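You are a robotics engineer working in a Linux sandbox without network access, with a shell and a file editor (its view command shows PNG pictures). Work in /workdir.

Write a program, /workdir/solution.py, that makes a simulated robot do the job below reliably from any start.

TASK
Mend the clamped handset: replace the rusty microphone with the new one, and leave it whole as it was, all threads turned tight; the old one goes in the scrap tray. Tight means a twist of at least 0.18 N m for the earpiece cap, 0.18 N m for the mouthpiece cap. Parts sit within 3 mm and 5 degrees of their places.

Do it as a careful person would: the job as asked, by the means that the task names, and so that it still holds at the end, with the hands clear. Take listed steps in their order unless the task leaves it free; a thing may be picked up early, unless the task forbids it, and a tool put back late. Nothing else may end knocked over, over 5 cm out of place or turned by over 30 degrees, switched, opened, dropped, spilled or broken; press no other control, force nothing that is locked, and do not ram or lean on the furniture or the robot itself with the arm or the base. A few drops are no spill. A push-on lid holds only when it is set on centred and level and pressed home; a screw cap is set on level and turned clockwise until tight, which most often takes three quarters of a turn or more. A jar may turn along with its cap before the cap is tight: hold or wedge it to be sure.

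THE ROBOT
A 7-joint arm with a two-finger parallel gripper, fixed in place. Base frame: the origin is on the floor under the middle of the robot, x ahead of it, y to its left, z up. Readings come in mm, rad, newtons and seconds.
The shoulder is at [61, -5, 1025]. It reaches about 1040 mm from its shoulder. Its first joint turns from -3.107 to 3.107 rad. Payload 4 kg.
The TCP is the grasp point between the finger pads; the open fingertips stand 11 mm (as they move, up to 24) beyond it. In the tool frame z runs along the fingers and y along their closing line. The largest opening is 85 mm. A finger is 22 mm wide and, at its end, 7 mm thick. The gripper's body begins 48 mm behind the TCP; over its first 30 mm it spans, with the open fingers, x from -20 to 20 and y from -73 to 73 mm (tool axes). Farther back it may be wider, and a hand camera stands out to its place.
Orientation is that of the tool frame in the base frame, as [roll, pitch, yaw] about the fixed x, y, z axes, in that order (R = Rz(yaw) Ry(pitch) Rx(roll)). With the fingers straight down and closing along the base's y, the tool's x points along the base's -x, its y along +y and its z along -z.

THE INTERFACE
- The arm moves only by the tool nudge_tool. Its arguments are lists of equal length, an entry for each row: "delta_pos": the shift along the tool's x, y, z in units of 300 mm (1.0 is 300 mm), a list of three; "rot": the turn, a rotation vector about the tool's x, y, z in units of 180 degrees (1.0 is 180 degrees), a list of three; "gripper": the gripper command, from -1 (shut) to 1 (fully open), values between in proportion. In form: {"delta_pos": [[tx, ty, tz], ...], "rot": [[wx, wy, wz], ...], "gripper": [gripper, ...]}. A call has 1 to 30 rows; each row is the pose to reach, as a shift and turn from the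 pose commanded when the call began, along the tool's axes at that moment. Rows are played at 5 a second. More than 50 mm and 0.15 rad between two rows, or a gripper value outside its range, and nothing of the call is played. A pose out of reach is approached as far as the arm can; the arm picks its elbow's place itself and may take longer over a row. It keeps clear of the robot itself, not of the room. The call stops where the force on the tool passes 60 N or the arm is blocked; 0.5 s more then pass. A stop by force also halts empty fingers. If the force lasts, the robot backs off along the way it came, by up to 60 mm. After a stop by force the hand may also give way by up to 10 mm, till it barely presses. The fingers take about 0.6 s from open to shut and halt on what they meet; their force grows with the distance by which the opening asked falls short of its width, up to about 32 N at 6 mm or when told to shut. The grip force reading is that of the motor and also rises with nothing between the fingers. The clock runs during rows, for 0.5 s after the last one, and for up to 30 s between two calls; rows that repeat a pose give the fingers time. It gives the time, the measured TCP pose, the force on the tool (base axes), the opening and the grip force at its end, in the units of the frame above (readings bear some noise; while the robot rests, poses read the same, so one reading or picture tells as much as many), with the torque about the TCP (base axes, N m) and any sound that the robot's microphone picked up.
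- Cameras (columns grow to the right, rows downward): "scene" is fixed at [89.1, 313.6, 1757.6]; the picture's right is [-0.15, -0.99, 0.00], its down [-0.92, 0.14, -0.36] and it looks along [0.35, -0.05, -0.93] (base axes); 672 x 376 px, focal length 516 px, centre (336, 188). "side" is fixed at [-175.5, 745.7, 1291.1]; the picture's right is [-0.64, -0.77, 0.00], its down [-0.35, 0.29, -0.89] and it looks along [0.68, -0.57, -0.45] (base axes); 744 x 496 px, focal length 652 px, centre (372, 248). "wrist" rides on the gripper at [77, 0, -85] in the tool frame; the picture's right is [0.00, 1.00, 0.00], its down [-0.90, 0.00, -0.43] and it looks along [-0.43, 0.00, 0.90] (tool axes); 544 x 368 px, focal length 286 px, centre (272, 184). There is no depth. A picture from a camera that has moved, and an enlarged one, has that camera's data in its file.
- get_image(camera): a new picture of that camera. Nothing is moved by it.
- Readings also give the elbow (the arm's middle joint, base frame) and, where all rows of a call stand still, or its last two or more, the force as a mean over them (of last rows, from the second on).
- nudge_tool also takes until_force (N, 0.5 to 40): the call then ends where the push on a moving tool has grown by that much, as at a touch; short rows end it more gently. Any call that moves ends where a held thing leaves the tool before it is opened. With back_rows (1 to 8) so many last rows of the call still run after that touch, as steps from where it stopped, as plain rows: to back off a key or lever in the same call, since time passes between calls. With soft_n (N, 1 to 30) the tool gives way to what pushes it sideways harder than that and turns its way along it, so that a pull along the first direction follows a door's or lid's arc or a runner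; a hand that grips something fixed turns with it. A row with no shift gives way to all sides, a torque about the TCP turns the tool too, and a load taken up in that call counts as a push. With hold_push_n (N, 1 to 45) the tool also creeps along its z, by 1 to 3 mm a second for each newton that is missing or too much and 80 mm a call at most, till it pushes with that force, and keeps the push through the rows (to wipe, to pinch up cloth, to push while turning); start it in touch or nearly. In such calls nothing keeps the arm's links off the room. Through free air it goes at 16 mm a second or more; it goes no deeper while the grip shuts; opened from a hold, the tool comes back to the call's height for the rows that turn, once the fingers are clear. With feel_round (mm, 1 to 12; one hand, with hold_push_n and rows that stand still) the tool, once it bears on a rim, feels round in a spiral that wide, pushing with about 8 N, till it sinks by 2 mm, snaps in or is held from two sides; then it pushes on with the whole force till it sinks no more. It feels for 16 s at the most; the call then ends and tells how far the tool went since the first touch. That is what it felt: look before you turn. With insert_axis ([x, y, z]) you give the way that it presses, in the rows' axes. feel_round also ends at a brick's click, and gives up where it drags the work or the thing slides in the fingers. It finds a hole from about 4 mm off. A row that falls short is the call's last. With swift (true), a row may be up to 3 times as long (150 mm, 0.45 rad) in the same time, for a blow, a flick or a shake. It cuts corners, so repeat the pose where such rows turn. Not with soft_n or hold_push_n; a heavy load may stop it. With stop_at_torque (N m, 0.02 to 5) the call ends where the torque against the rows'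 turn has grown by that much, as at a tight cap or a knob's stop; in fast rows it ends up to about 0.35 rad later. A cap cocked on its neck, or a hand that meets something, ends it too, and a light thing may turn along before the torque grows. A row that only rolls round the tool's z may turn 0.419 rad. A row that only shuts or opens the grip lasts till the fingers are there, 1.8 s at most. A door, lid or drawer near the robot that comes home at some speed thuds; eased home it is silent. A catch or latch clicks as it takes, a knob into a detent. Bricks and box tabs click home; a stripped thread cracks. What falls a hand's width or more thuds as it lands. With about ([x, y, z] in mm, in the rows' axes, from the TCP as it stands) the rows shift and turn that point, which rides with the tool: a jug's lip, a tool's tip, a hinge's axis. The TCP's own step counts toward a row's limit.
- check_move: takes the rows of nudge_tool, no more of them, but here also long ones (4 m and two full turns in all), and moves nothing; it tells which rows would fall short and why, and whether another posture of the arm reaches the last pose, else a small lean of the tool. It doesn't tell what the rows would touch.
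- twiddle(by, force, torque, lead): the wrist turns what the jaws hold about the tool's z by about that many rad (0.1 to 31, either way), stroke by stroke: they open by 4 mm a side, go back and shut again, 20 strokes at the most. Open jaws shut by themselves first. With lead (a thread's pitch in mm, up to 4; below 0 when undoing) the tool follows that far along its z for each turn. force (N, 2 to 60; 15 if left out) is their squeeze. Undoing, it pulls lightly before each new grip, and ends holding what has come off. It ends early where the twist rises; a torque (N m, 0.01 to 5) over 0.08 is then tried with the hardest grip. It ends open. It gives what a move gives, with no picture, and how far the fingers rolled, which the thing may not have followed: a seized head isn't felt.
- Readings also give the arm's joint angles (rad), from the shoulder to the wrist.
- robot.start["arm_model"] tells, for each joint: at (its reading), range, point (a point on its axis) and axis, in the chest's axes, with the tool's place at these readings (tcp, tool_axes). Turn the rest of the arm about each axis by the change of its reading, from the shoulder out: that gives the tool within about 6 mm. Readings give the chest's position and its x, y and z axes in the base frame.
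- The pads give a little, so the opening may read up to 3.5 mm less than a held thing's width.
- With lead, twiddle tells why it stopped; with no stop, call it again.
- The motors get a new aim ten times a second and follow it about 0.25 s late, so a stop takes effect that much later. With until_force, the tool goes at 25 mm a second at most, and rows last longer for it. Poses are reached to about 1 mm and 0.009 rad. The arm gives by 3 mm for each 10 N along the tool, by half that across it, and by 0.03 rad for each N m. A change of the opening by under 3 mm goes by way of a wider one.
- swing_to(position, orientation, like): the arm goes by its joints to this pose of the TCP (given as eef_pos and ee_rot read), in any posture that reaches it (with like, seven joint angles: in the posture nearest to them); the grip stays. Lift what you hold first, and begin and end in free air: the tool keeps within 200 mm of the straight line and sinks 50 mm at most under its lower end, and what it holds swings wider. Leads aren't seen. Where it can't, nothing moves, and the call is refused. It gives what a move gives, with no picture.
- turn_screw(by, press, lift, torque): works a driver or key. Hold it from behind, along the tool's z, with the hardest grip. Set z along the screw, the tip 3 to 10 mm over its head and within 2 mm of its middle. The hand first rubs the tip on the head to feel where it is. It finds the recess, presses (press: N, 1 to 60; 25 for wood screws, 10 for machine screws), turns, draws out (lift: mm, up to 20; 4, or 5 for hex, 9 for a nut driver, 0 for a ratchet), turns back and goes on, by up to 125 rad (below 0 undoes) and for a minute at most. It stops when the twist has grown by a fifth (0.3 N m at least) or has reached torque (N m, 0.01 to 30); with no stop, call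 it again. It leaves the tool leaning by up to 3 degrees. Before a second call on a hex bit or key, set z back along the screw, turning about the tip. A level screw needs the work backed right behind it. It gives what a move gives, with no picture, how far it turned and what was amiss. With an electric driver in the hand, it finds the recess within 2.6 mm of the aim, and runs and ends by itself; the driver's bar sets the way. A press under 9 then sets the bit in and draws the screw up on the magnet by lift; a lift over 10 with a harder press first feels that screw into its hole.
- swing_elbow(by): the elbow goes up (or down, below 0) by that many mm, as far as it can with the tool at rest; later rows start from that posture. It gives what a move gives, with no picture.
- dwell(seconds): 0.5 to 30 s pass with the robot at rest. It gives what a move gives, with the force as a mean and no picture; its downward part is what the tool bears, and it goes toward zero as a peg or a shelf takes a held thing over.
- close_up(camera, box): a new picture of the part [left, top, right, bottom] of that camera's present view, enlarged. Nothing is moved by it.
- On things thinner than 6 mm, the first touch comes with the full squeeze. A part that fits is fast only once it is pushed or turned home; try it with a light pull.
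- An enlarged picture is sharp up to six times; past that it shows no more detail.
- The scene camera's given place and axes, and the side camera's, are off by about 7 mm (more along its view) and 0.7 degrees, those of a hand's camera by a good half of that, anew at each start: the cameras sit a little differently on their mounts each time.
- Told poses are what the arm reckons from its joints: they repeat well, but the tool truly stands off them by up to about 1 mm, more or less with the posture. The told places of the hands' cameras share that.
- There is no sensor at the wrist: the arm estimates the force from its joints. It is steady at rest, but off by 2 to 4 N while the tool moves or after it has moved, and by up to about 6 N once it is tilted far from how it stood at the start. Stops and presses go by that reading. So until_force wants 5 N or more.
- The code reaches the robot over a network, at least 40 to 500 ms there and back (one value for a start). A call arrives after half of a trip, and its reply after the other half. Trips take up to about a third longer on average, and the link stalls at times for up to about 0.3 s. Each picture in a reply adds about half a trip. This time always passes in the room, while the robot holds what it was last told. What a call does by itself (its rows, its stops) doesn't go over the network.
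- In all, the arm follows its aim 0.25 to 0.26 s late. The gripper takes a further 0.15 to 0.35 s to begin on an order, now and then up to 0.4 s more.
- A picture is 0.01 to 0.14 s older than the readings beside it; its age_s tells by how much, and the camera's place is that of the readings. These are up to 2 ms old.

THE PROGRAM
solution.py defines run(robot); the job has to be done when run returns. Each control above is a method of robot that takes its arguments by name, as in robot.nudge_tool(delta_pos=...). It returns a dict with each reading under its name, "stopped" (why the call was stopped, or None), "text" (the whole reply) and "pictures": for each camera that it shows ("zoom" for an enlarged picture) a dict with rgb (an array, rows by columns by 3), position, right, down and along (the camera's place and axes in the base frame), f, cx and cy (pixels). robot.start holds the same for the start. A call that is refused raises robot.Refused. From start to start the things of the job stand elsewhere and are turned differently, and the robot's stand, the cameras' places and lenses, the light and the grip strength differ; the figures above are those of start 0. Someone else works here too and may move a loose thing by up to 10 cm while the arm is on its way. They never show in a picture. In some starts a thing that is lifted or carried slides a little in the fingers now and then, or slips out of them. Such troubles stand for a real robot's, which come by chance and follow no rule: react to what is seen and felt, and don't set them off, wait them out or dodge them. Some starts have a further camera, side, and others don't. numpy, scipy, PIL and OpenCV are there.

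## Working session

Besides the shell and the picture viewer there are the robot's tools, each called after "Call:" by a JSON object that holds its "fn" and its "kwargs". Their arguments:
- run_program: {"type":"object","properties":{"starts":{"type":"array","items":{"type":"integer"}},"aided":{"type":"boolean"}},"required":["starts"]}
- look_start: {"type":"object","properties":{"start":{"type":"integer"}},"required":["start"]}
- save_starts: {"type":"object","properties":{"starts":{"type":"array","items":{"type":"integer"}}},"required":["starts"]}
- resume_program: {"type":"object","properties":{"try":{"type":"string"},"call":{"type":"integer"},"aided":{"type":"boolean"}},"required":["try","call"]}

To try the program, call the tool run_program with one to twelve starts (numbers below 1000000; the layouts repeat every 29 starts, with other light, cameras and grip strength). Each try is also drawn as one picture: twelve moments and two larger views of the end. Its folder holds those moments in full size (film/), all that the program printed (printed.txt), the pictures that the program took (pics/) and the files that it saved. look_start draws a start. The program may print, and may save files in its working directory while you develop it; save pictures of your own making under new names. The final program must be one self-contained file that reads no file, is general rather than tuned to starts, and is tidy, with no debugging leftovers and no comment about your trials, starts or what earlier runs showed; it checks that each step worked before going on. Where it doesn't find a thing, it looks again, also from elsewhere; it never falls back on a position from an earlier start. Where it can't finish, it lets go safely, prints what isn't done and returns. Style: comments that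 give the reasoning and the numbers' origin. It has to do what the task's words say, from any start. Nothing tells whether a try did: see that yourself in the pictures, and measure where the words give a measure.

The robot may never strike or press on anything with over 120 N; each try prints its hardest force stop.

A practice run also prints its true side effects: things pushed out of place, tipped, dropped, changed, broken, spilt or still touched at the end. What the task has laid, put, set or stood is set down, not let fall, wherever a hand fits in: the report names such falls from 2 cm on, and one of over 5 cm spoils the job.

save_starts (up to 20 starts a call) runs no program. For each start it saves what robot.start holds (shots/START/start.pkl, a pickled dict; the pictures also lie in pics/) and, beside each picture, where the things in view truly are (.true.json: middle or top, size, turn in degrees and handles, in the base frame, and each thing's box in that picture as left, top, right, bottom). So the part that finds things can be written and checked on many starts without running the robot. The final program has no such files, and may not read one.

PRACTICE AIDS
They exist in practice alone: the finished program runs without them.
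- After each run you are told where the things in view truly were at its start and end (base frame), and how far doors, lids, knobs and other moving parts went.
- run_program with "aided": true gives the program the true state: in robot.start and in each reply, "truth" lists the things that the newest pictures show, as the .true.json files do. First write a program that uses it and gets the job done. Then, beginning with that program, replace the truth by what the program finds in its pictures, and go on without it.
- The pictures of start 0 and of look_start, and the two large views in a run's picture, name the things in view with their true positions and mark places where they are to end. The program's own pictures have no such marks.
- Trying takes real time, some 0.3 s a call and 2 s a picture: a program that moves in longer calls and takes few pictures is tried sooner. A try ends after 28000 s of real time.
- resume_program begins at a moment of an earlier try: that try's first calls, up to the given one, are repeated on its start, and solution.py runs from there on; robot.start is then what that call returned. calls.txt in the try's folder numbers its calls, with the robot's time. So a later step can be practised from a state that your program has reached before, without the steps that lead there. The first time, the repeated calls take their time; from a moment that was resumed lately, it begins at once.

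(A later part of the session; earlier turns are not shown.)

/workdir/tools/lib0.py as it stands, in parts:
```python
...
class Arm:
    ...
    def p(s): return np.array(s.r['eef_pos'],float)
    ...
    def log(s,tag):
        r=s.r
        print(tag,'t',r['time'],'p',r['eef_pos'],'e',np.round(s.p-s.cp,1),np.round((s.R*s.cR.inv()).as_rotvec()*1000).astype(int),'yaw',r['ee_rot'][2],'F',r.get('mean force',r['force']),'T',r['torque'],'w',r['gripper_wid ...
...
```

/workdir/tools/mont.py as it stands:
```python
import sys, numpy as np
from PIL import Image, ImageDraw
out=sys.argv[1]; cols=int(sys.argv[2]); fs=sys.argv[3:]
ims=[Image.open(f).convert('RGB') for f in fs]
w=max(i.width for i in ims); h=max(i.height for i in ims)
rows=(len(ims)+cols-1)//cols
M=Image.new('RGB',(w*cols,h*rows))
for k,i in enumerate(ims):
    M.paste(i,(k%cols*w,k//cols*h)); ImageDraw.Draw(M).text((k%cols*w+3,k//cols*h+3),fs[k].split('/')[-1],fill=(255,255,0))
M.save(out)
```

```bash
cd /workdir; d=$(ls -d runs/* | tail -1); cat $d/printed.txt | sed -e 's/; the commanded.*//' -e "s/('earpi[^)]*)//" -e 's/T \[[^,]*,[^,]*,/Tz [/' | cut -c1-200; python3 tools/mont.py v/a.png 4 $(ls $d/pics/*zoom*.png | tail -16)
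```

```text
move t 86.7 p [512.6, 237.0, 859.8] e [ 0.3  0.2 -0.2] [-1  1  2] yaw 2.358 F [-1.3, -1.0, 0.2] Tz [ -0.1] w 59.2 g 0.0 j7 1.443  
move t 88.7 p [511.7, 237.3, 825.4] e [-0.6  0.5 -0.6] [-1  1  3] yaw 2.359 F [-0.5, 0.9, 2.5] Tz [ 0.14] w 59.2 g 0.1 j7 1.417  
fix t 89.8 p [512.9, 236.3, 826.9] e [0.  0.  0.3] [-1  1  3] yaw 2.359 F [-1.3, 1.8, 1.4] Tz [ 0.04] w 59.2 g 0.1 j7 1.421  
grip t 92.0 p [512.8, 236.3, 826.9] e [-0.1  0.   0.3] [-1  1  3] yaw 2.359 F [-1.69, 1.69, 2.51] Tz [ 0.05] w 36.0 g 32.0 j7 1.421  
   truth [('new m', [462.0, 10.0, 749.0], 10.0, 0, [740.0, 758.0]), , ('mouth', [570.0, 140.0, 754.0], 135.0, 0, [740.0, 767.0]), ('rusty', [513.0, 237.0, 802.0], -45.0, 0, [793.0, 811.0])]
move t 94.9 p [512.4, 236.9, 860.7] e [0.1 0.1 0.7] [0 0 3] yaw 2.359 F [-2.0, 0.9, -1.3] Tz [ -0.03] w 36.0 g 31.4 j7 1.447  
   truth [('new m', [462.0, 10.0, 749.0], 10.0, 0, [740.0, 758.0]), , ('mouth', [570.0, 140.0, 754.0], 135.0, 0, [740.0, 767.0]), ('rusty', [512.0, 237.0, 835.0], -45.0, 0, [826.0, 844.0])]
move t 98.0 p [315.3, 211.5, 860.6] e [ 0.3 -0.5  0.6] [ 0 -3  4] yaw 2.36 F [0.1, 0.4, 0.2] Tz [ -0.11] w 36.0 g 31.4 j7 1.168  
move t 99.4 p [314.9, 211.7, 790.0] e [-0.1 -0.3  0. ] [-1  1  4] yaw 2.36 F [-2.1, 0.5, 1.0] Tz [ -0.05] w 36.0 g 31.5 j7 0.99  
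set t 101.2 p [314.5, 211.8, 778.0] e [-0.5 -0.2 13. ] [-1  1  4] yaw 2.36 F [-1.0, 1.1, 1.7] Tz [ 0.0] w 36.0 g 31.5 j7 0.958 stopped in row 5: the force on the tool changed by as much as was asked
   truth [('new m', [462.0, 10.0, 749.0], 10.0, 0, [740.0, 758.0]), , ('mouth', [570.0, 140.0, 754.0], 135.0, 0, [740.0, 767.0]), ('rusty', [314.0, 212.0, 753.0], -45.0, 0, [744.0, 762.0])]
move t 103.1 p [314.7, 211.9, 778.0] e [0.2 0.1 0. ] [0 0 0] yaw 2.36 F [-0.69, 1.29, 1.11] Tz [ 0.02] w 49.6 g 0.1 j7 0.958  
   truth [('new m', [462.0, 10.0, 749.0], 10.0, 0, [740.0, 758.0]), , ('mouth', [570.0, 140.0, 754.0], 135.0, 0, [740.0, 767.0]), ('rusty', [315.0, 212.0, 753.0], -45.0, 0, [744.0, 762.0])]
move t 105.0 p [315.3, 211.5, 860.3] e [ 0.3 -0.5  0.3] [ 0 -3  4] yaw 2.36 F [-0.2, 2.2, -0.4] Tz [ -0.08] w 49.6 g 0.0 j7 1.166  
move t 106.9 p [512.8, 236.7, 859.5] e [ 0.5 -0.1 -0.5] [0 3 4] yaw 2.36 F [-1.8, 0.8, -0.6] Tz [ -0.07] w 59.7 g 0.0 j7 1.449  
fix t 108.0 p [513.1, 236.6, 860.8] e [ 1.3 -0.3  0.3] [0 0 4] yaw 2.36 F [-1.1, 1.0, -1.2] Tz [ -0.05] w 59.7 g 0.0 j7 1.449  
move t 111.0 p [461.3, 10.1, 859.9] e [-0.2  0.1 -0.1] [ 5 -3 -1] yaw 2.355 F [-1.1, 1.4, -0.5] Tz [ -0.1] w 59.7 g 0.1 j7 1.824  
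move t 112.2 p [462.2, 10.2, 809.8] e [ 0.7  0.2 -0.2] [ 1 -1 -3] yaw 2.353 F [-1.0, -0.7, 1.0] Tz [ -0.13] w 59.7 g 0.1 j7 1.74  
fix t 113.3 p [461.2, 9.2, 810.1] e [ 0.4 -0.6 -0.1] [ 1 -4 -3] yaw 2.353 F [-0.5, 0.3, 0.3] Tz [ -0.09] w 59.7 g 0.0 j7 1.74  
move t 115.5 p [462.0, 10.3, 772.3] e [ 0.5  0.3 -0.7] [ 1 -1 -3] yaw 2.353 F [-2.1, 0.9, 1.1] Tz [ 0.01] w 59.7 g 0.0 j7 1.676  
fix t 116.5 p [462.0, 8.9, 773.8] e [ 1.  -0.8  0.1] [ 1 -4 -3] yaw 2.353 F [-2.0, 1.4, -0.3] Tz [ -0.07] w 59.7 g 0.1 j7 1.679  
grip t 118.2 p [461.9, 9.0, 773.7] e [ 0.9 -0.7  0. ] [ 3 -3 -3] yaw 2.353 F [-1.73, 1.04, -0.39] Tz [ -0.1] w 36.0 g 31.6 j7 1.679  
   truth [('new m', [462.0, 10.0, 749.0], 10.0, 0, [740.0, 758.0]), , ('mouth', [570.0, 140.0, 754.0], 135.0, 0, [740.0, 767.0]), ('rusty', [315.0, 212.0, 753.0], -45.0, 0, [744.0, 762.0])]
move t 120.9 p [462.2, 9.5, 860.0] e [ 0.7 -0.5  0. ] [ 3 -3 -3] yaw 2.353 F [-2.3, -0.6, -1.4] Tz [ -0.03] w 36.0 g 32.0 j7 1.82  
move t 123.5 p [513.6, 235.1, 859.9] e [ 1.3 -1.7 -0.1] [ 1 -4 -3] yaw 2.353 F [-2.0, 0.1, -1.0] Tz [ -0.03] w 36.0 g 31.8 j7 1.449  
move t 124.6 p [512.7, 235.9, 838.1] e [ 0.4 -0.9  0.1] [ 1 -4 -3] yaw 2.353 F [-0.5, -1.4, 1.5] Tz [ -0.03] w 36.0 g 32.1 j7 1.428  
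fix t 125.7 p [512.8, 236.9, 837.9] e [ 0.9 -0.8  0. ] [ 0 -3 -3] yaw 2.353 F [-0.8, -1.3, 0.9] Tz [ -0.03] w 36.0 g 32.4 j7 1.428  
   truth [('new m', [513.0, 238.0, 813.0], 10.0, 0, [804.0, 822.0]), , ('mouth', [570.0, 140.0, 754.0], 135.0, 0, [740.0, 767.0]), ('rusty', [315.0, 212.0, 753.0], -45.0, 0, [744.0, 762.0])]
insert t 129.0 p [512.3, 236.2, 826.6] e [ 0.  -0.6  8.6] [ 1 -4 -3] yaw 2.353 F [-1.4, -0.9, 1.8] Tz [ -0.12] w 36.0 g 31.5 j7 1.417 stopped in row 6: the force on the tool changed by as much as was 
   truth [('new m', [512.0, 237.0, 802.0], 10.0, 0, [793.0, 811.0]), , ('mouth', [570.0, 140.0, 754.0], 135.0, 0, [740.0, 767.0]), ('rusty', [315.0, 212.0, 753.0], -45.0, 0, [744.0, 762.0])]
move t 132.1 p [512.3, 236.2, 826.6] e [0. 0. 0.] [0 0 0] yaw 2.353 F [-1.41, -0.95, 1.3] Tz [ -0.08] w 55.1 g 0.1 j7 1.419  
   truth [('new m', [512.0, 237.0, 802.0], 10.0, 0, [793.0, 811.0]), , ('mouth', [570.0, 140.0, 754.0], 135.0, 0, [740.0, 767.0]), ('rusty', [315.0, 212.0, 753.0], -45.0, 0, [744.0, 762.0])]
move t 133.6 p [512.9, 236.2, 860.1] e [ 0.6 -0.6  0.1] [0 0 0] yaw 2.353 F [-1.1, 0.4, -1.9] Tz [ -0.06] w 55.7 g 0.0 j7 1.447  
move t 135.7 p [569.9, 139.2, 859.5] e [ 0.6 -0.6 -0.5] [ 3  0 -1] yaw 2.355 F [-1.7, 0.7, 1.1] Tz [ -0.06] w 85.3 g 0.1 j7 1.676  
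fix t 136.8 p [569.2, 140.3, 860.6] e [ 0.5 -0.1  0.1] [ 1 -1 -1] yaw 2.355 F [-1.4, -0.2, 0.7] Tz [ -0.07] w 85.3 g 0.2 j7 1.674  
move t 138.4 p [569.5, 139.8, 766.7] e [ 0.2  0.  -0.3] [ 3  0 -1] yaw 2.355 F [-1.2, 0.2, 1.0] Tz [ 0.16] w 85.3 g 0.0 j7 1.606  
grip t 140.3 p [569.5, 139.7, 766.9] e [ 0.2 -0.1 -0.1] [ 1 -1 -1] yaw 2.355 F [-1.13, 0.2, 0.81] Tz [ 0.12] w 52.5 g 31.4 j7 1.606  
   truth [('new m', [512.0, 237.0, 802.0], 10.0, 0, [793.0, 811.0]), , ('mouth', [570.0, 140.0, 754.0], 135.0, 0, [740.0, 768.0]), ('rusty', [315.0, 212.0, 753.0], -45.0, 0, [744.0, 762.0])]
move t 142.6 p [570.5, 139.7, 869.9] e [ 1.2 -0.1 -0.1] [ 3  0 -1] yaw 2.355 F [-1.6, 0.6, -0.8] Tz [ -0.07] w 52.5 g 30.7 j7 1.686  
move t 144.1 p [512.7, 236.5, 869.8] e [ 0.4 -0.3 -0.2] [ 3  0 -1] yaw 2.355 F [-0.4, 0.6, 0.3] Tz [ -0.02] w 52.5 g 31.3 j7 1.464  
fix t 145.2 p [512.9, 236.4, 869.7] e [ 1.  -0.7 -0.5] [ 1 -1 -1] yaw 2.355 F [-0.3, 0.9, 0.2] Tz [ -0.03] w 52.5 g 31.3 j7 1.464  
   truth [('new m', [512.0, 237.0, 802.0], 10.0, 0, [793.0, 811.0]), , ('mouth', [513.0, 237.0, 857.0], 135.0, 0, [843.0, 871.0]), ('rusty', [315.0, 212.0, 753.0], -45.0, 0, [744.0, 762.0])]
move t 146.7 p [512.7, 236.5, 843.0] e [ 0.4 -0.3  0. ] [ 3  0 -1] yaw 2.355 F [-1.7, 0.1, 0.1] Tz [ 0.15] w 52.5 g 31.4 j7 1.443  
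fix t 147.8 p [512.7, 236.5, 843.3] e [ 0.8 -0.6  0.3] [ 1 -1 -1] yaw 2.355 F [-1.0, -0.1, 0.0] Tz [ -0.01] w 52.5 g 31.2 j7 1.443  
   truth [('new m', [512.0, 237.0, 802.0], 10.0, 0, [793.0, 811.0]), , ('mouth', [513.0, 237.0, 830.0], 135.0, 0, [816.0, 844.0]), ('rusty', [315.0, 212.0, 753.0], -45.0, 0, [744.0, 762.0])]
set cap t 150.7 p [512.6, 236.7, 822.2] e [ 0.3 -0.1  7.2] [ 0  0 -1] yaw 2.355 F [-0.9, -1.0, 2.2] Tz [ 0.11] w 52.5 g 30.8 j7 1.428 stopped in row 9: the force on the tool changed by as much as was 
   truth [('new m', [512.0, 237.0, 802.0], 10.0, 0, [793.0, 811.0]), , ('mouth', [513.0, 237.0, 809.0], 135.0, 0, [796.0, 823.0]), ('rusty', [315.0, 212.0, 753.0], -45.0, 0, [744.0, 762.0])]
twiddle t 209.1 p [511.9, 236.5, 817.4] e [0. 0. 0.] [0 0 0] yaw -0.044 F [-2.11, 0.16, 1.27] Tz [ -0.17] w 66.1 g 0.1 j7 -0.501 the twist at the wrist rose to the torque asked for {'fingers rolled': 
   truth [('new m', [512.0, 237.0, 802.0], 10.0, 0, [793.0, 811.0]), , ('mouth', [513.0, 237.0, 803.0], 125.0, 0, [790.0, 817.0]), ('rusty', [315.0, 212.0, 753.0], -45.0, 0, [744.0, 762.0])]
move t 211.7 p [512.0, 237.7, 868.7] e [-0.3  0.9 -1.3] [-2  0  0] yaw -0.044 F [-2.7, 0.0, 0.3] Tz [ -0.03] w 84.7 g 0.2 j7 -0.504  
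```

View /workdir/v/a.png

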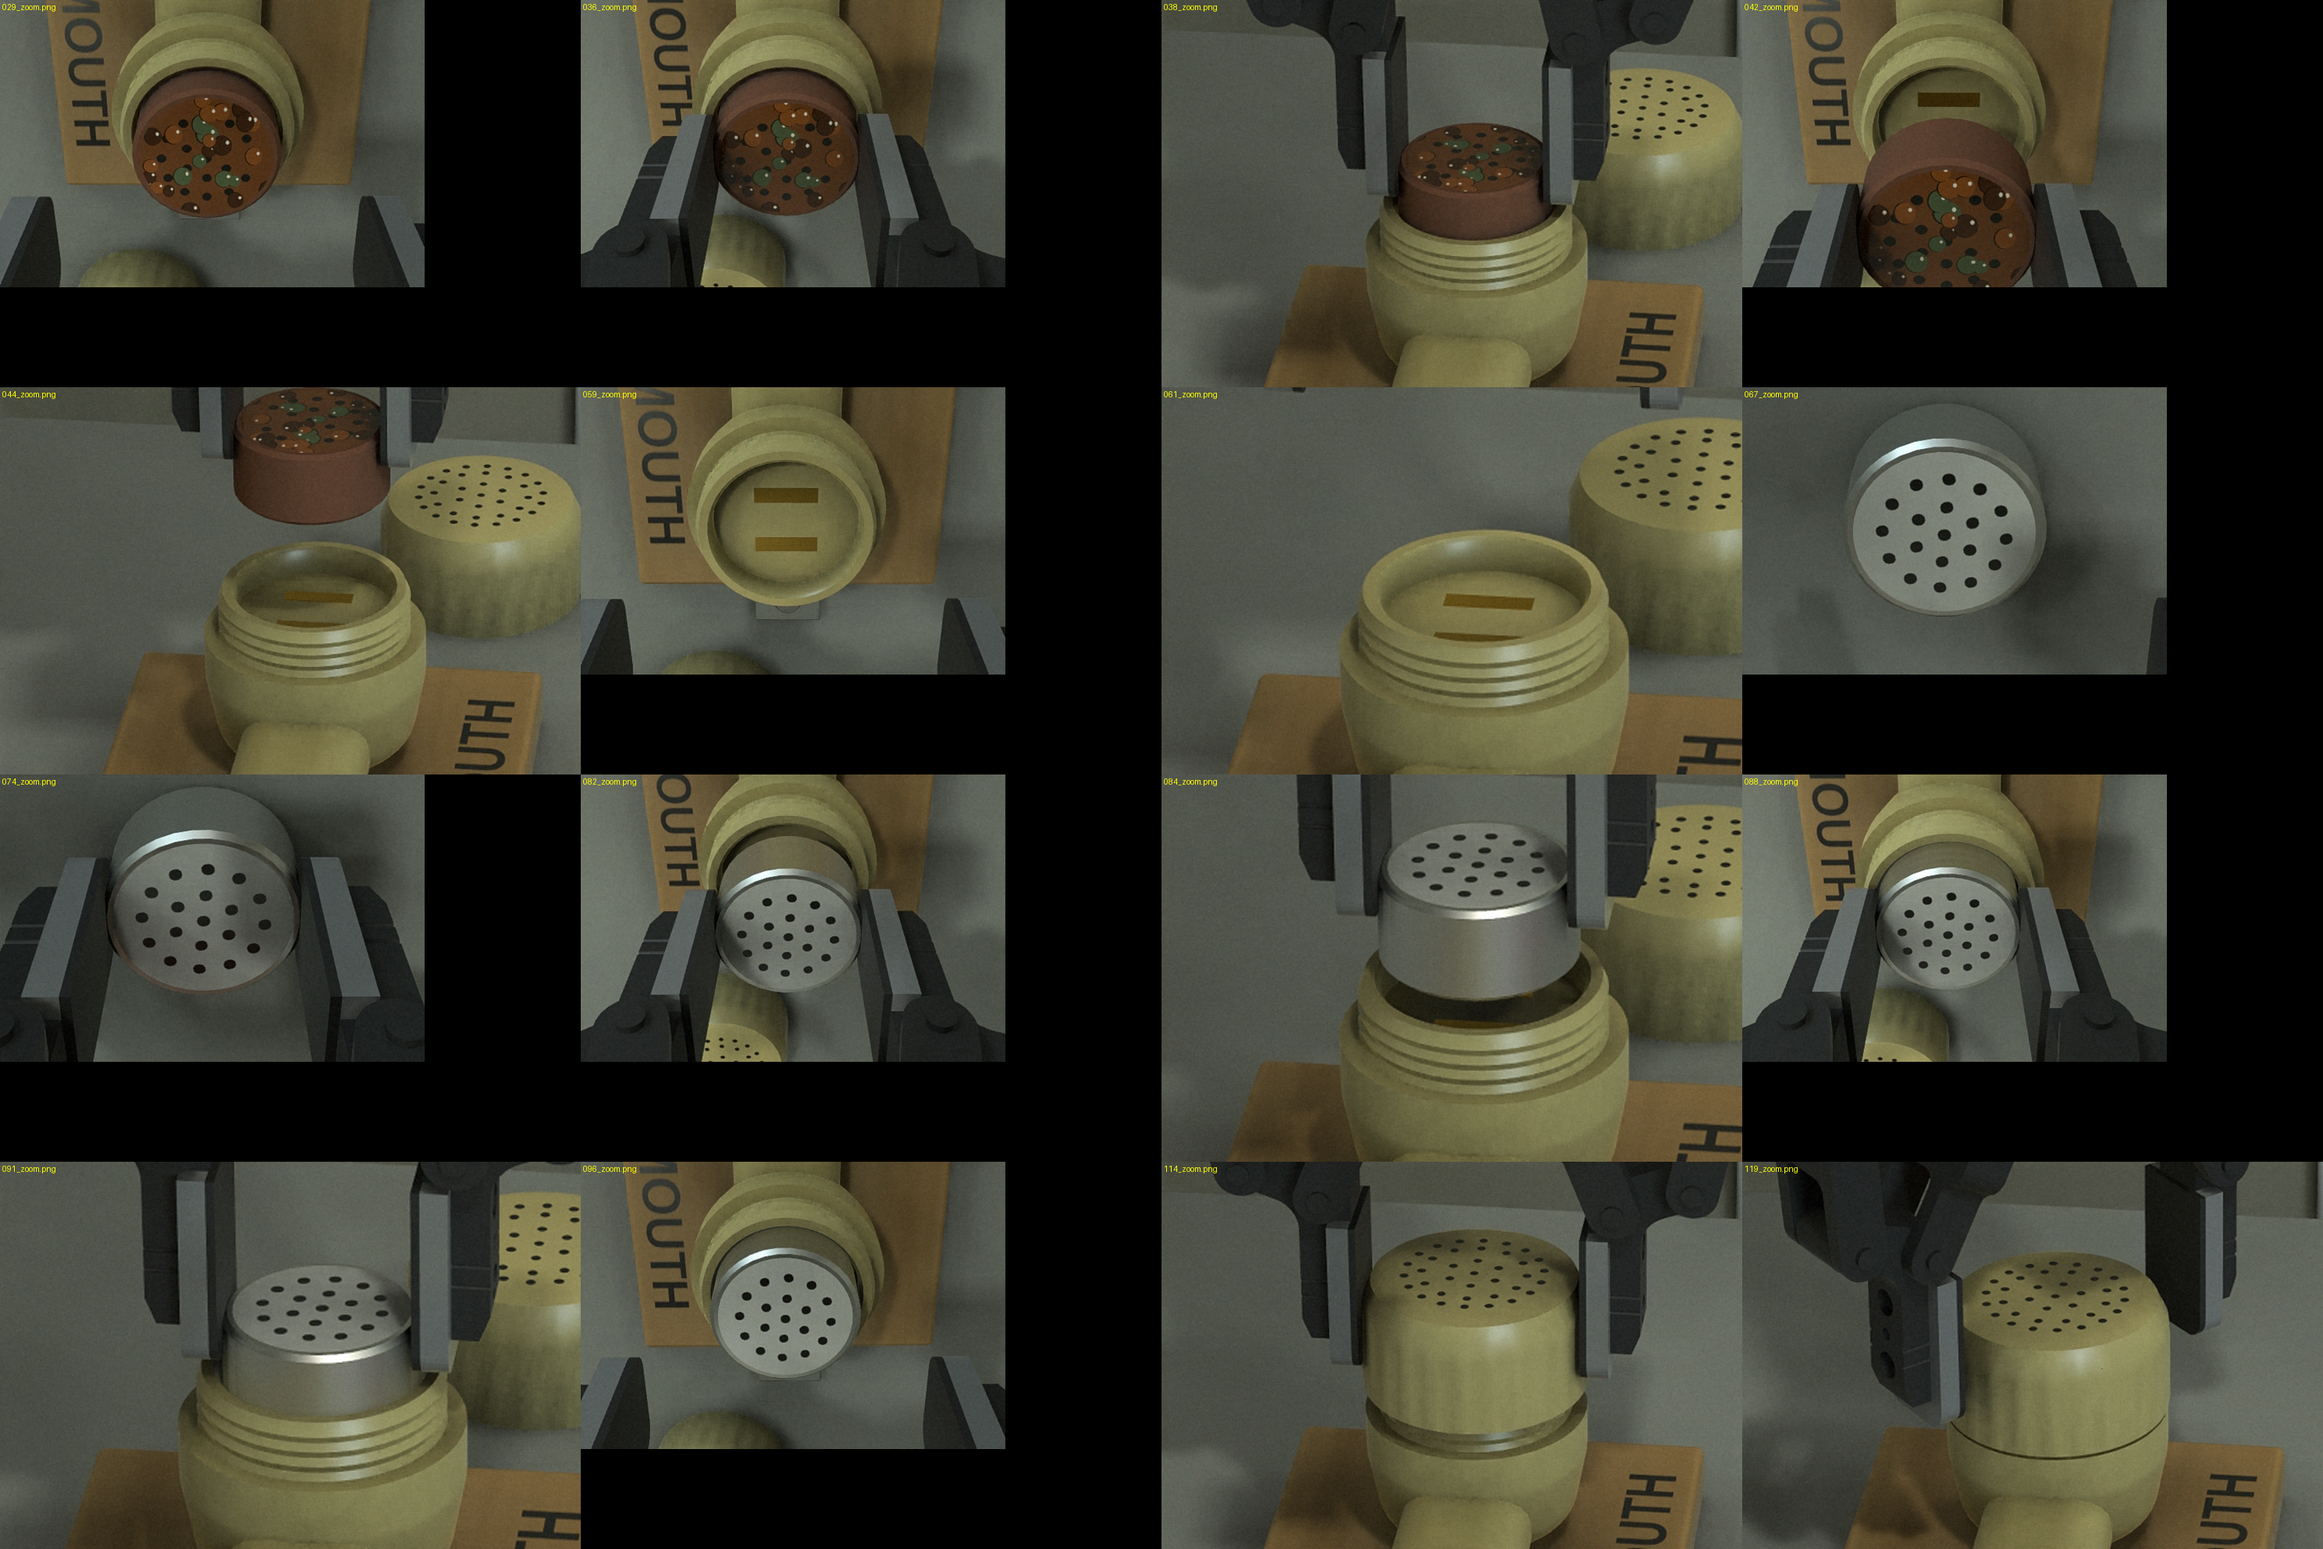

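```bash
cd /workdir; mkdir -p src; cat > src/a_head.py <<'E'
"""Replace the rusty microphone of the clamped telephone handset.

The hand unscrews the mouthpiece cap and parks it on the table, sets the rusty
microphone down in the scrap tray, seats the new one holes up (as the leaflet
shows), screws the cap back on and tries both caps for tightness.

Both caps and the new microphone carry rings of sound holes. Fitting those rings
in an enlarged picture tells which part it is and gives its pose, on the table
or in the fingers, to a few tenths of a millimetre. Loose things are looked at
again right before they are used, since they may have been moved or have slid.

Lengths are in mm, angles in rad, forces in N, all in the base frame.
"""
from collections import namedtuple

import cv2
import numpy as np
from scipy.optimize import least_squares
from scipy.spatial.transform import Rotation

UP = np.array([0.0, 0.0, 1.0])


def hole_rings(*radii):
    """A middle hole and rings of 6, 12, 18 holes round it, in the part's top face."""
    holes = [(0.0, 0.0, 0.0)]
    for ring, radius in enumerate(radii, 1):
        angles = np.arange(6 * ring) * np.pi / (3 * ring)
        holes += [(radius * np.cos(a), radius * np.sin(a), 0.0) for a in angles]
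    return np.array(holes)


# Sizes as measured on the parts. `grip` is how far below the top face the fingertips go:
# they must stay 5 mm above a cap's seam, and 2 mm above the neck from which a seated
# microphone stands out by 11 mm.
Part = namedtuple("Part", "name diameter height grip holes hole_radius")
MOUTH_CAP = Part("mouthpiece cap", 52.0, 27.2, 21.0, hole_rings(6.1, 12.23, 16.15), 0.95)
EAR_CAP = Part("earpiece cap", 52.0, 24.2, 18.0, hole_rings(5.5), 1.0)
NEW_MIC = Part("new microphone", 36.0, 18.0, 9.0, hole_rings(6.1, 12.2), 1.2)
OLD_MIC = Part("rusty microphone", 36.0, 18.0, 9.0, None, None)

# The handset and its surroundings, likewise measured.
CAP_SPACING = 150.0          # between the axes of the two caps
CAP_TOP_OVER_TABLE = 77.2    # top of the tight mouthpiece cap
MIC_TOP_UNDER_CAP = 6.2      # top of a seated microphone, below that
THREAD_PITCH = 3.0
THREAD_LENGTH = 6.0          # two turns: a cap that is only set on stands so much higher
TRAY_FLOOR = 4.0             # over the table
TRAY_RIM = 30.0
TRAY_SIZE = (120.0, 100.0)
BENCH_HEIGHT = 740.0         # a usual table, only to aim the first look; it is then measured


class Trouble(Exception):
    """A step cannot be finished; the text says why."""


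def flat(vector):
    """The horizontal part of a point or vector."""
    return np.array([vector[0], vector[1], 0.0])


def heading(angle):
    return np.array([np.cos(angle), np.sin(angle), 0.0])


def bearing(vector):
    return np.arctan2(vector[1], vector[0])


def wrap(angle, period=2 * np.pi):
    return (angle + period / 2) % period - period / 2


def lean(normal):
    """The angle between a unit vector and straight up."""
    return np.arccos(np.clip(normal[2], -1.0, 1.0))

E
cat > src/b_vision.py <<'E'

# ---------------------------------------------------------------------------- pictures

class View:
    """A picture with its pinhole camera."""

    def __init__(self, rgb, origin, axes, f, centre):
        self.rgb, self.origin, self.axes, self.f, self.centre = rgb, origin, axes, f, centre

    @classmethod
    def of(cls, picture):
        axes = np.column_stack([picture[key] for key in ("right", "down", "along")])
        return cls(picture["rgb"], np.array(picture["position"], float),
                   Rotation.from_matrix(axes).as_matrix(), picture["f"],
                   np.array([picture["cx"], picture["cy"]], float))

    def remounted(self, error):
        """The view with its camera shifted by error[:3] and turned by error[3:] (own axes)."""
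        return View(self.rgb, self.origin + self.axes @ error[:3],
                    self.axes @ Rotation.from_rotvec(error[3:]).as_matrix(), self.f, self.centre)

    def depth(self, points):
        return (points - self.origin) @ self.axes[:, 2]

    def pixel(self, points):
        local = (points - self.origin) @ self.axes
        return self.centre + self.f * local[..., :2] / np.maximum(local[..., 2:], 1e-3)

    def on_plane(self, pixels, z):
        """Where the pixels' rays meet the level plane at height z."""
        slopes = (np.asarray(pixels) - self.centre) / self.f
        rays = slopes @ self.axes[:, :2].T + self.axes[:, 2]
        return self.origin + rays * (z - self.origin[2]) / rays[..., 2:]


class Plan:
    """A view redrawn as seen from straight above; true to scale at the middle's height.

    Colour is kept as logarithms of ratios, which do not change with the amount of light.
    """

    STEP = 2.0  # mm per cell

    def __init__(self, view, middle, reach):
        offsets = np.arange(-reach, reach + 1, self.STEP)
        x, y = np.meshgrid(offsets, offsets)
        self.points = np.dstack([x, y, np.zeros_like(x)]) + middle
        # Pixel centres lie at halves; a light blur takes out the grain.
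        pixels = (view.pixel(self.points) - 0.5).clip(-9, 9999).astype(np.float32)
        rows, columns = view.rgb.shape[:2]
        self.seen = ((pixels >= 1) & (pixels <= (columns - 2, rows - 2))).all(2)
        smooth = cv2.GaussianBlur(view.rgb.astype(np.float32), (0, 0), 0.8)
        logs = np.log(cv2.remap(smooth, pixels, None, cv2.INTER_LINEAR,
                                borderMode=cv2.BORDER_REPLICATE) + 4.0)
        self.bright = logs.mean(2)
        self.red = logs[..., 0] - logs[..., 1]
        self.yellow = logs[..., 1] - logs[..., 2]

    def distance_to(self, point):
        return np.linalg.norm((self.points - point)[..., :2], axis=2)

    def at(self, layer, points):
        """The layer's values at points; zero outside the plan."""
        cells = np.rint((points - self.points[0, 0])[..., :2] / self.STEP).astype(int)
        inside = ((cells >= 0) & (cells < len(layer))).all(-1)
        cells = cells.clip(0, len(layer) - 1)
        return layer[cells[..., 1], cells[..., 0]] * inside

    def disc_mean(self, layer, radius):
        cells = int(radius / self.STEP)
        disc = cv2.getStructuringElement(cv2.MORPH_ELLIPSE, (2 * cells + 1,) * 2)
        return cv2.filter2D(layer.astype(np.float32), -1, disc / disc.sum())

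    def peaks(self, score, least, apart, count):
        """Up to `count` best places with a score over `least`, `apart` mm from one another."""
        score = np.where(self.seen, score, -np.inf)
        found = []
        while len(found) < count and score.max() > least:
            found.append(self.points[np.unravel_index(score.argmax(), score.shape)])
            score[self.distance_to(found[-1]) < apart] = -np.inf
        return found

    # Colours, as (red, yellow): table (0, 0), handset (0.05, 0.5), board (0.3, 0.55),
    # rust (0.55, 0.3 to 0.6), tray (1.2, 0.1). The cameras' casts add up to 0.15.
    def handset_colour(self):
        return self.seen & (self.yellow > 0.26) & (self.red < 0.19)

    def tray_colour(self):
        return self.seen & (self.red > 0.8) & (self.yellow < 0.45)

    def cap_candidates(self):
        """Places where a disc nearly as wide as a cap has the handset's colour."""
        return self.peaks(self.disc_mean(self.handset_colour(), 22), 0.55, 45, 8)

    def mic_candidates(self):
        """Colourless discs of a microphone's size that are brighter than most of their rim."""
        spots = self.disc_mean(self.bright, 4)
        around = [np.roll(spots, np.rint(25 / self.STEP * heading(a)[:2]).astype(int), (1, 0))
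                  for a in np.arange(12) * np.pi / 6]
        score = self.disc_mean(self.bright, 15) - np.sort(around, axis=0)[-3]
        grey = self.disc_mean(np.hypot(self.red, self.yellow), 15) < 0.25
        return self.peaks(np.where(grey, score, -1.0), 0.02, 30, 8)


# A part's pose: the middle of its top face, that face's normal, the turn of its hole
# pattern (known modulo 60 degrees), and the holes that were seen (index, pixel).
Sighting = namedtuple("Sighting", "top normal spin holes pixels")


def dark_dots(rgb, radius):
    """Pixel positions of dark spots of about this radius, in sun or shade alike."""
    def kernel(size):
        return cv2.getStructuringElement(cv2.MORPH_ELLIPSE, (int(size) | 1,) * 2)

    grey = cv2.GaussianBlur(rgb.astype(np.float32).mean(2), (0, 0), max(0.5, radius / 4))
    darkness = 1 - grey / (cv2.morphologyEx(grey, cv2.MORPH_CLOSE, kernel(3.2 * radius + 2)) + 1)
    smooth = cv2.GaussianBlur(darkness, (0, 0), 0.6 * radius)
    tops = (smooth == cv2.dilate(smooth, kernel(2.4 * radius + 1))) & (smooth > 0.12)
    half = int(1.2 * radius + 1)
    rows, columns = np.mgrid[-half:half + 1, -half:half + 1]
    window = np.hypot(rows, columns) <= half + 0.5
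    dots = []
    for row, column in np.argwhere(tops[half:-half, half:-half]) + half:
        patch = darkness[row + rows, column + columns]
        weight = (patch - 0.6 * smooth[row, column]).clip(0) * window + 1e-9
        dots.append([column + 0.5 + np.average(columns, weights=weight),
                     row + 0.5 + np.average(rows, weights=weight)])
    return np.reshape(dots, (-1, 2))


def match_holes(dots, holes):
    """The best match of a hole pattern among dots (both in mm): hole and dot indices.

    Each dot is tried as the middle hole: its six nearest neighbours must form a hexagon,
    whose affine map then says where the outer rings have to be.
    """
    model = np.column_stack([holes[:, :2], np.ones(len(holes))])
    best = np.array([], int), np.array([], int)
    for middle in dots if len(dots) >= 7 else []:
        near = np.argsort(np.linalg.norm(dots - middle, axis=1))[:7]
        near[1:] = near[1:][np.argsort(bearing((dots[near[1:]] - middle).T))]
        mapping = np.linalg.lstsq(model[:7], dots[near], rcond=None)[0]
        stretch = np.linalg.svd(mapping[:2], compute_uv=False)
        if np.abs(model[:7] @ mapping - dots[near]).max() > 0.6 or not (
                0.55 < stretch[1] and stretch[0] < 1.4):
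            continue
        for _ in range(2):
            gaps = np.linalg.norm((model @ mapping)[:, None] - dots, axis=2)
            found = np.flatnonzero(gaps.min(1) < 1.2)  # under a third of the holes' spacing
            partners = gaps.argmin(1)[found]
            mapping = np.linalg.lstsq(model[found], dots[partners], rcond=None)[0]
        if len(found) > len(best[0]):
            best = found, partners
    return best


def place_holes(holes, top, spin, tilt=(0.0, 0.0)):
    turn = Rotation.from_rotvec([*tilt, 0.0]) * Rotation.from_rotvec(spin * UP)
    return turn.apply(holes) + top


def read_holes(view, part, guess, level=False):
    """Find the part's hole pattern near `guess`; a Sighting, or None.

    With `level` the part is taken to stand level at the guess's height. Otherwise the
    pattern's size and shape give height and tilt as well.
    """
    mm_per_pixel = view.depth(guess) / view.f
    pixels = dark_dots(view.rgb, part.hole_radius / mm_per_pixel)
    dots = view.on_plane(pixels, guess[2])
    holes, partners = match_holes(dots[:, :2], part.holes)
    if len(holes) < max(7, 0.8 * len(part.holes)):  # a finger may hide a few
        return None
    # The microphone's and the earpiece's holes look like the mouthpiece's inner rings.
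    middle = dots[partners[0]]
    if part is not MOUTH_CAP and len(match_holes(dots[:, :2], MOUTH_CAP.holes)[0]) > 27:
        return None

    def unpack(x):
        return (np.append(x[:2], guess[2]), x[2], (0.0, 0.0)) if level else (x[:3], x[3], x[4:])

    def misfit(x):
        placed = place_holes(part.holes[holes], *unpack(x))
        return ((view.pixel(placed) - pixels[partners]) * mm_per_pixel).ravel()

    spin = bearing(dots[partners[1]] - middle) - bearing(part.holes[holes[1]])
    start = [*middle[:2], spin] if level else [*middle, spin, 0.0, 0.0]
    fit = least_squares(misfit, start, loss="soft_l1", f_scale=0.1, x_scale="jac")
    if np.sqrt(np.mean(fit.fun ** 2)) > (0.5 if level else 0.25):
        return None
    top, spin, tilt = unpack(fit.x)
    normal = Rotation.from_rotvec([*tilt, 0.0]).apply(UP)
    return Sighting(top, normal, spin, holes, pixels[partners])


def fit_mount(looks):
    """The hand camera's mounting error and the cap's top, from (view, sighting) pairs.

    The cap stands still, so the error is what makes it appear in one place in all views.
    """
    first = looks[0][1]

    def misfit(x):
        gaps = [x[:3] / 4.0 * 0.3, x[3:6] / 0.007 * 0.3]  # weak pull: 4 mm, 0.4 degrees as told
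        for view, seen in looks:
            view = view.remounted(x[:6])
            spin = x[9] - wrap(x[9] - seen.spin, np.pi / 3) + wrap(x[9] - seen.spin, np.pi / 3)
            spin += np.pi / 3 * np.rint((seen.spin - first.spin) / (np.pi / 3))
            placed = place_holes(MOUTH_CAP.holes[seen.holes], x[6:9], spin)
            gaps.append((view.pixel(placed) - seen.pixels).ravel() * view.depth(x[6:9]) / view.f)
        return np.concatenate(gaps)

    fit = least_squares(misfit, [0, 0, 0, 0, 0, 0, *first.top, first.spin], x_scale="jac")
    return fit.x[:6], fit.x[6:9], np.sqrt(np.mean(fit.fun[6:] ** 2))

E
sed -i '/spin = x\[9\] - wrap/d; s/            spin += np.pi \/ 3 \* np.rint/            spin = x[9] + np.pi \/ 3 * np.rint/' src/b_vision.py
cat > tools/t1.py <<'E'
import pickle, glob, json, time
exec(open('src/a_head.py').read()+open('src/b_vision.py').read())
np.set_printoptions(precision=2,suppress=True,linewidth=150)
M={}
for run,m in (('006_start0',[513,237]),('006_start2',[513,308]),('006_start9',[513,237])):
    looks=[]
    for f in sorted(glob.glob(f'runs/{run}/cal*.pkl')):
        v=View.of(pickle.load(open(f,'rb'))[0]['pictures']['zoom'])
        s=read_holes(v,MOUTH_CAP,np.array([*m,817.])); looks.append((v,s))
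    e,top,rms=fit_mount(looks); M[run]=e
    print(run,e[:3],np.degrees(e[3:]),top,rms)
    if run=='006_start0':
        for sub in ([0,1,3,4,5,6],[1,3,4,6],[0,1,5,6],[1,3,5,9]):
            e2,top2,rms2=fit_mount([looks[i] for i in sub]); print('  ',sub,e2[:3],np.degrees(e2[3:]),top2,rms2)
    print(np.array([np.r_[(s:=read_holes(v.remounted(e),MOUTH_CAP,top)).top-top,np.degrees(s.normal[:2])] for v,_ in looks]).T)
for n,g in (('mic0',[461.5,10,758]),('mic1',[461.5,10,758]),('mic3',[512.3,236.8,811])):
    v=View.of(pickle.load(open(f'runs/008_start0/{n}.pkl','rb'))[0]['pictures']['zoom']).remounted(M['006_start0'])
    s=read_holes(v,NEW_MIC,np.array(g,float)); print(n,s.top,np.degrees(s.normal[:2]),len(s.holes))
    P=v.on_plane(s.pixels,g[2]); r=np.linalg.norm(P-P.mean(0),axis=1); print('  radii',r[1:7].mean(),r[7:].mean())
for s in range(40):
    d=pickle.load(open(f'shots/{s}/start.pkl','rb')); out=[]
    for cam in ('scene','side'):
        T={t['name']:np.array(t['centre']) for t in json.load(open(f'shots/{s}/pics/000_{cam}.true.json'))['things'] if 'centre' in t}
        v=View.of(d['pictures'][cam]); t0=time.time()
        c=Plan(v,np.array([300,200,815.]),700).cap_candidates(); m=Plan(v,np.array([450,300,758.]),450).mic_candidates()
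        rank=lambda L,n: next((f'{i}/{len(L)}({np.linalg.norm(p[:2]-T[n][:2]):.0f})' for i,p in enumerate(L) if n in T and np.linalg.norm(p[:2]-T[n][:2])<35),'NONE')
        out+=[cam,rank(c,'mouthpiece cap'),rank(c,'earpiece cap'),rank(m,'new microphone')]
    print(s,*out,'%.1fs'%(time.time()-t0))
E
python3 tools/t1.py
```

```text
006_start0 [ 1.52 -1.6  -1.5 ] [-0.39  0.    0.13] [512.13 236.71 816.94] 0.11071884753649232
   [0, 1, 3, 4, 5, 6] [ 1.45 -1.48 -1.13] [-0.34  0.03  0.05] [512.06 236.73 816.9 ] 0.05394455344846933
   [1, 3, 4, 6] [ 1.29 -1.49 -1.13] [-0.36  0.08  0.02] [512.07 236.75 816.92] 0.025908342121363233
   [0, 1, 5, 6] [ 1.58 -0.62 -2.67] [-0.31 -0.01  0.02] [512.06 236.69 818.69] 0.05009089849949079
   [1, 3, 5, 9] [ 1.01 -1.62 -1.3 ] [-0.47  0.12  0.05] [512.27 236.78 817.3 ] 0.07275878144360881
[[-0.07 -0.13  0.08 -0.12  0.   -0.02  0.09  0.   -0.14  0.35  0.26]
 [-0.16 -0.04 -0.08  0.04  0.1  -0.02  0.18  0.    0.16 -0.09 -0.06]
 [ 0.14  0.27 -0.03  0.35 -0.06  0.29  0.34  0.19 -0.07  0.12  0.2 ]
 [-0.03 -0.06 -0.01 -0.07  0.02  0.28  0.21  0.18 -0.18  0.16  0.16]
 [-0.15 -0.14 -0.11 -0.06 -0.12 -0.09  0.17  0.22  0.5   0.11 -0.11]]
006_start2 [2.55 0.66 3.19] [ 0.05 -0.05  0.73] [512.36 307.13 817.06] 0.12293542937331722
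[[-0.41 -0.21  0.07  0.16  0.13 -0.03 -0.02  0.02  0.1   0.22  0.14]
 [ 0.04 -0.05  0.15 -0.03  0.02  0.09  0.09 -0.02  0.1   0.12 -0.06]
 [-0.04  0.03 -0.2  -0.08 -0.1  -0.09 -0.05  0.02  0.04 -0.11  0.08]
 [-0.11 -0.11 -0.08 -0.35  0.12  0.09  0.09  0.09 -0.1   0.28 -0.02]
 [ 0.   -0.    0.01  0.22 -0.19 -0.08 -0.09 -0.09 -0.12 -0.1  -0.02]]
006_start9 [0.32 0.34 1.4 ] [0.02 0.15 0.6 ] [512.43 236.67 817.36] 0.06099918907374788
[[ 0.01 -0.01  0.08 -0.03  0.07  0.01  0.01  0.03 -0.04  0.02 -0.07]
 [ 0.12  0.06  0.17  0.08 -0.1   0.09  0.09 -0.1  -0.1  -0.04  0.01]
 [-0.05  0.01 -0.31 -0.12 -0.12 -0.04 -0.01  0.01  0.06  0.12  0.17]
 [-0.07 -0.1  -0.05 -0.16  0.02 -0.   -0.    0.01 -0.07  0.01 -0.04]
 [-0.09 -0.12 -0.08 -0.02 -0.14 -0.13 -0.13 -0.12 -0.08 -0.13 -0.1 ]]
mic0 [467.92   2.65 741.07] [0.04 0.07] 19
  radii 5.441997639317806 10.86140804148575
mic1 [467.82   2.92 745.4 ] [0.19 0.18] 19
  radii 5.43918262167337 10.842317966388272
mic3 [518.33 229.64 794.21] [-0.    0.17] 19
  radii 5.435506744825826 10.84545338476436
0 scene 0/8(5) 1/8(1) 2/8(4) side 0/8(11) 3/8(15) 3/8(6) 0.5s
1 scene 0/8(16) 2/8(4) 4/8(12) side 3/8(4) NONE NONE 0.4s
2 scene 0/8(21) 4/8(33) 1/8(14) side 0/8(29) 4/8(13) 4/8(21) 0.4s
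3 scene 0/8(14) 1/8(6) 0/8(2) side 2/8(2) 5/8(16) 2/8(5) 0.3s
4 scene 0/8(26) 2/8(24) 4/8(5) side 4/8(9) 3/8(3) NONE 0.3s
5 scene 2/8(12) 6/8(5) 1/8(19) side 4/8(22) NONE 6/8(17) 0.3s
6 scene 0/8(23) 1/8(32) 6/8(6) side 6/8(3) 5/8(6) 4/8(6) 0.3s
7 scene 0/8(5) 1/8(20) 1/8(11) side 0/8(19) 5/8(15) 1/8(15) 0.4s
8 scene 0/8(23) 3/8(15) 2/8(2) side 0/8(3) 4/8(10) 1/8(5) 0.4s
9 scene 0/8(14) 1/8(21) 7/8(1) side 2/8(9) 4/8(9) NONE 0.3s
10 scene 0/8(34) 1/8(27) 1/8(16) side 0/8(4) 3/8(32) 3/8(2) 0.4s
11 scene 0/8(16) 1/8(23) 1/8(16) side NONE 7/8(4) 1/8(4) 0.3s
12 scene 2/8(13) 0/8(2) 2/8(14) side NONE 5/8(28) 1/8(4) 0.3s
13 scene 3/8(21) 4/8(23) 6/8(11) side 0/8(18) 4/8(11) 3/8(7) 0.4s
14 scene 2/8(9) NONE 0/8(2) side 1/8(16) NONE 5/8(16) 0.4s
15 scene 0/8(24) 1/8(10) 0/8(12) side 0/8(26) 4/8(34) 2/8(15) 0.3s
16 scene 0/8(27) 4/8(35) 0/8(8) side 0/8(11) 6/8(2) 3/8(2) 0.3s
17 scene 0/8(28) 1/8(22) 3/8(15) side 0/8(17) NONE 7/8(19) 0.3s
18 scene 0/8(7) 1/8(6) 1/8(10) side 0/8(11) 2/8(15) NONE 0.3s
19 scene NONE 1/8(12) 0/8(31) side 0/8(26) 3/8(16) 6/8(26) 0.3s
20 scene NONE 3/8(28) 2/8(13) side NONE NONE NONE 0.3s
21 scene 2/8(22) 4/8(8) 1/8(18) side NONE 7/8(4) 1/8(2) 0.3s
22 scene 0/8(11) 2/8(21) 2/8(22) side 2/8(17) NONE 7/8(18) 0.3s
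23 scene 0/8(15) 1/8(7) 2/8(9) side 0/8(26) 5/8(10) 6/8(9) 0.3s
24 scene 0/8(22) 4/8(12) 1/8(5) side 4/8(20) 5/8(4) 4/8(7) 0.3s
25 scene 0/8(32) 3/8(8) 0/8(5) side 0/8(31) 3/8(12) NONE 0.3s
26 scene 1/8(16) 3/8(18) 2/8(12) side 2/8(9) 5/8(10) NONE 0.3s
27 scene 0/8(12) 3/8(9) 3/8(10) side 1/8(28) NONE 6/8(1) 0.3s
28 scene 2/8(15) 5/8(18) 2/8(4) side 2/8(31) 4/8(8) NONE 0.3s
29 scene 0/8(8) 1/8(5) 2/8(10) side 0/8(5) 2/8(11) 2/8(10) 0.3s
30 scene 4/8(10) 3/8(9) 2/8(11) side 1/8(13) 3/8(30) 4/8(30) 0.3s
31 scene 0/8(6) 1/8(7) 4/8(20) side 2/8(12) 4/8(14) NONE 0.3s
32 scene NONE NONE 3/8(21) side 0/8(4) 4/8(16) 4/8(8) 0.3s
33 scene 0/8(25) 4/8(7) 2/8(19) side NONE NONE NONE 0.3s
34 scene 0/8(28) 6/8(9) 0/8(8) side 0/8(7) 4/8(21) 5/8(8) 0.3s
35 scene 0/8(32) 4/8(9) 0/8(15) side 2/8(34) 5/8(25) 0/8(18) 0.3s
36 scene 2/8(19) NONE 2/8(6) side 1/8(6) NONE 2/8(6) 0.3s
37 scene NONE 3/8(18) 4/8(7) side 1/8(20) 4/8(25) 2/8(10) 0.4s
38 scene 2/8(31) NONE 7/8(20) side 0/8(5) 3/8(17) 6/8(6) 0.3s
39 scene 0/8(23) 3/8(3) 3/8(8) side 5/8(4) 3/8(15) 5/8(4) 0.3s
```

```bash
cd /workdir; cat > tools/t2.py <<'E'
import pickle, glob, json, time
from PIL import Image
exec(open('src/a_head.py').read()+open('src/b_vision.py').read())
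np.set_printoptions(precision=2,suppress=True,linewidth=170)
S={}; tiles=[]
for s in range(40):
    d=pickle.load(open(f'shots/{s}/start.pkl','rb'))
    TT=json.load(open(f'shots/{s}/pics/000_scene.true.json'))['things']
    T={t['name']:np.array(t.get('centre',t.get('top'))) for t in TT}
    for cam in ('scene','side'):
        v=View.of(d['pictures'][cam]); m,e=T['mouthpiece cap'],T['earpiece cap']; mid=(m+e)/2; n=np.array([-.707,-.707,0])
        def col(P):
            u=v.pixel(P).astype(int); p=np.log(v.rgb[u[1]-2:u[1]+3,u[0]-2:u[0]+3].reshape(-1,3)+4.)
            return np.median(np.c_[p.mean(1),p[:,0]-p[:,1],p[:,1]-p[:,2]],0)
        L=np.log(v.rgb.reshape(-1,3)+4.); b=L.mean(1); C=np.c_[L[:,0]-L[:,1],L[:,1]-L[:,2]]
        wb=np.median(C[(b>np.percentile(b,50))&(np.abs(C).max(1)<0.25)],0)
        for k,P in dict(ear=e+[0,0,10],mouth=m+[0,0,12],board=mid+n*33+(m-e)*-0.2+[0,0,-46],table=mid+n*70+[0,0,-62],tray=T['scrap tray'],mic=T['new microphone']+[0,0,9]).items():
            c=col(P); S.setdefault((cam,k),[]).append(np.r_[c,c[1:]-wb])
        if cam=='scene' and s>=12 and s<32:
            c=v.pixel(mid).astype(int); im=np.pad(v.rgb,((100,100),(100,100),(0,0)))[c[1]+10:c[1]+190,c[0]+10:c[0]+190]; tiles.append(im)
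for k,a in S.items(): print(k,*np.percentile(a,[3,50,97],axis=0).T)
Image.fromarray(np.vstack([np.hstack(tiles[i:i+5]) for i in range(0,20,5)])).save('v/a.png')
E
python3 tools/t2.py
```

```text
('scene', 'ear') [4.41 4.76 4.98] [-0.01  0.07  0.13] [0.29 0.4  0.5 ] [0.07 0.08 0.1 ] [0.26 0.34 0.37]
('scene', 'mouth') [4.42 4.71 4.89] [-0.01  0.06  0.12] [0.28 0.38 0.48] [0.06 0.08 0.09] [0.26 0.32 0.35]
('scene', 'board') [4.14 4.39 4.56] [0.13 0.19 0.25] [0.28 0.39 0.49] [0.18 0.21 0.22] [0.25 0.33 0.37]
('scene', 'table') [4.14 4.5  4.69] [-0.08 -0.01  0.07] [0.02 0.08 0.17] [-0.01  0.    0.08] [-0.    0.01  0.06]
('scene', 'tray') [4.06 4.34 4.55] [0.59 0.76 0.91] [0.01 0.11 0.21] [0.64 0.78 0.94] [-0.    0.04  0.09]
('scene', 'mic') [4.09 4.94 5.15] [-0.08 -0.02  0.05] [-0.01  0.06  0.14] [-0.01  0.    0.01] [-0.02 -0.    0.03]
('side', 'ear') [4.46 4.73 4.9 ] [-0.02  0.05  0.12] [0.24 0.39 0.48] [0.04 0.08 0.1 ] [0.15 0.33 0.37]
('side', 'mouth') [4.17 4.69 4.82] [-0.02  0.05  0.11] [0.29 0.38 0.46] [0.03 0.07 0.09] [0.24 0.32 0.36]
('side', 'board') [3.86 4.32 4.54] [0.12 0.2  0.27] [0.34 0.45 0.53] [0.18 0.22 0.24] [0.29 0.37 0.41]
('side', 'table') [3.71 4.46 4.7 ] [-0.1  -0.01  1.02] [0.   0.07 0.17] [-0.02 -0.    1.05] [-0.05 -0.    0.09]
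('side', 'tray') [3.79 4.06 4.31] [0.64 1.   1.12] [0.04 0.15 0.28] [0.66 1.04 1.12] [0.01 0.1  0.16]
('side', 'mic') [4.06 4.85 5.1 ] [-0.09 -0.02  0.06] [0.   0.07 0.38] [-0.03 -0.    0.07] [-0.03 -0.01  0.32]
```

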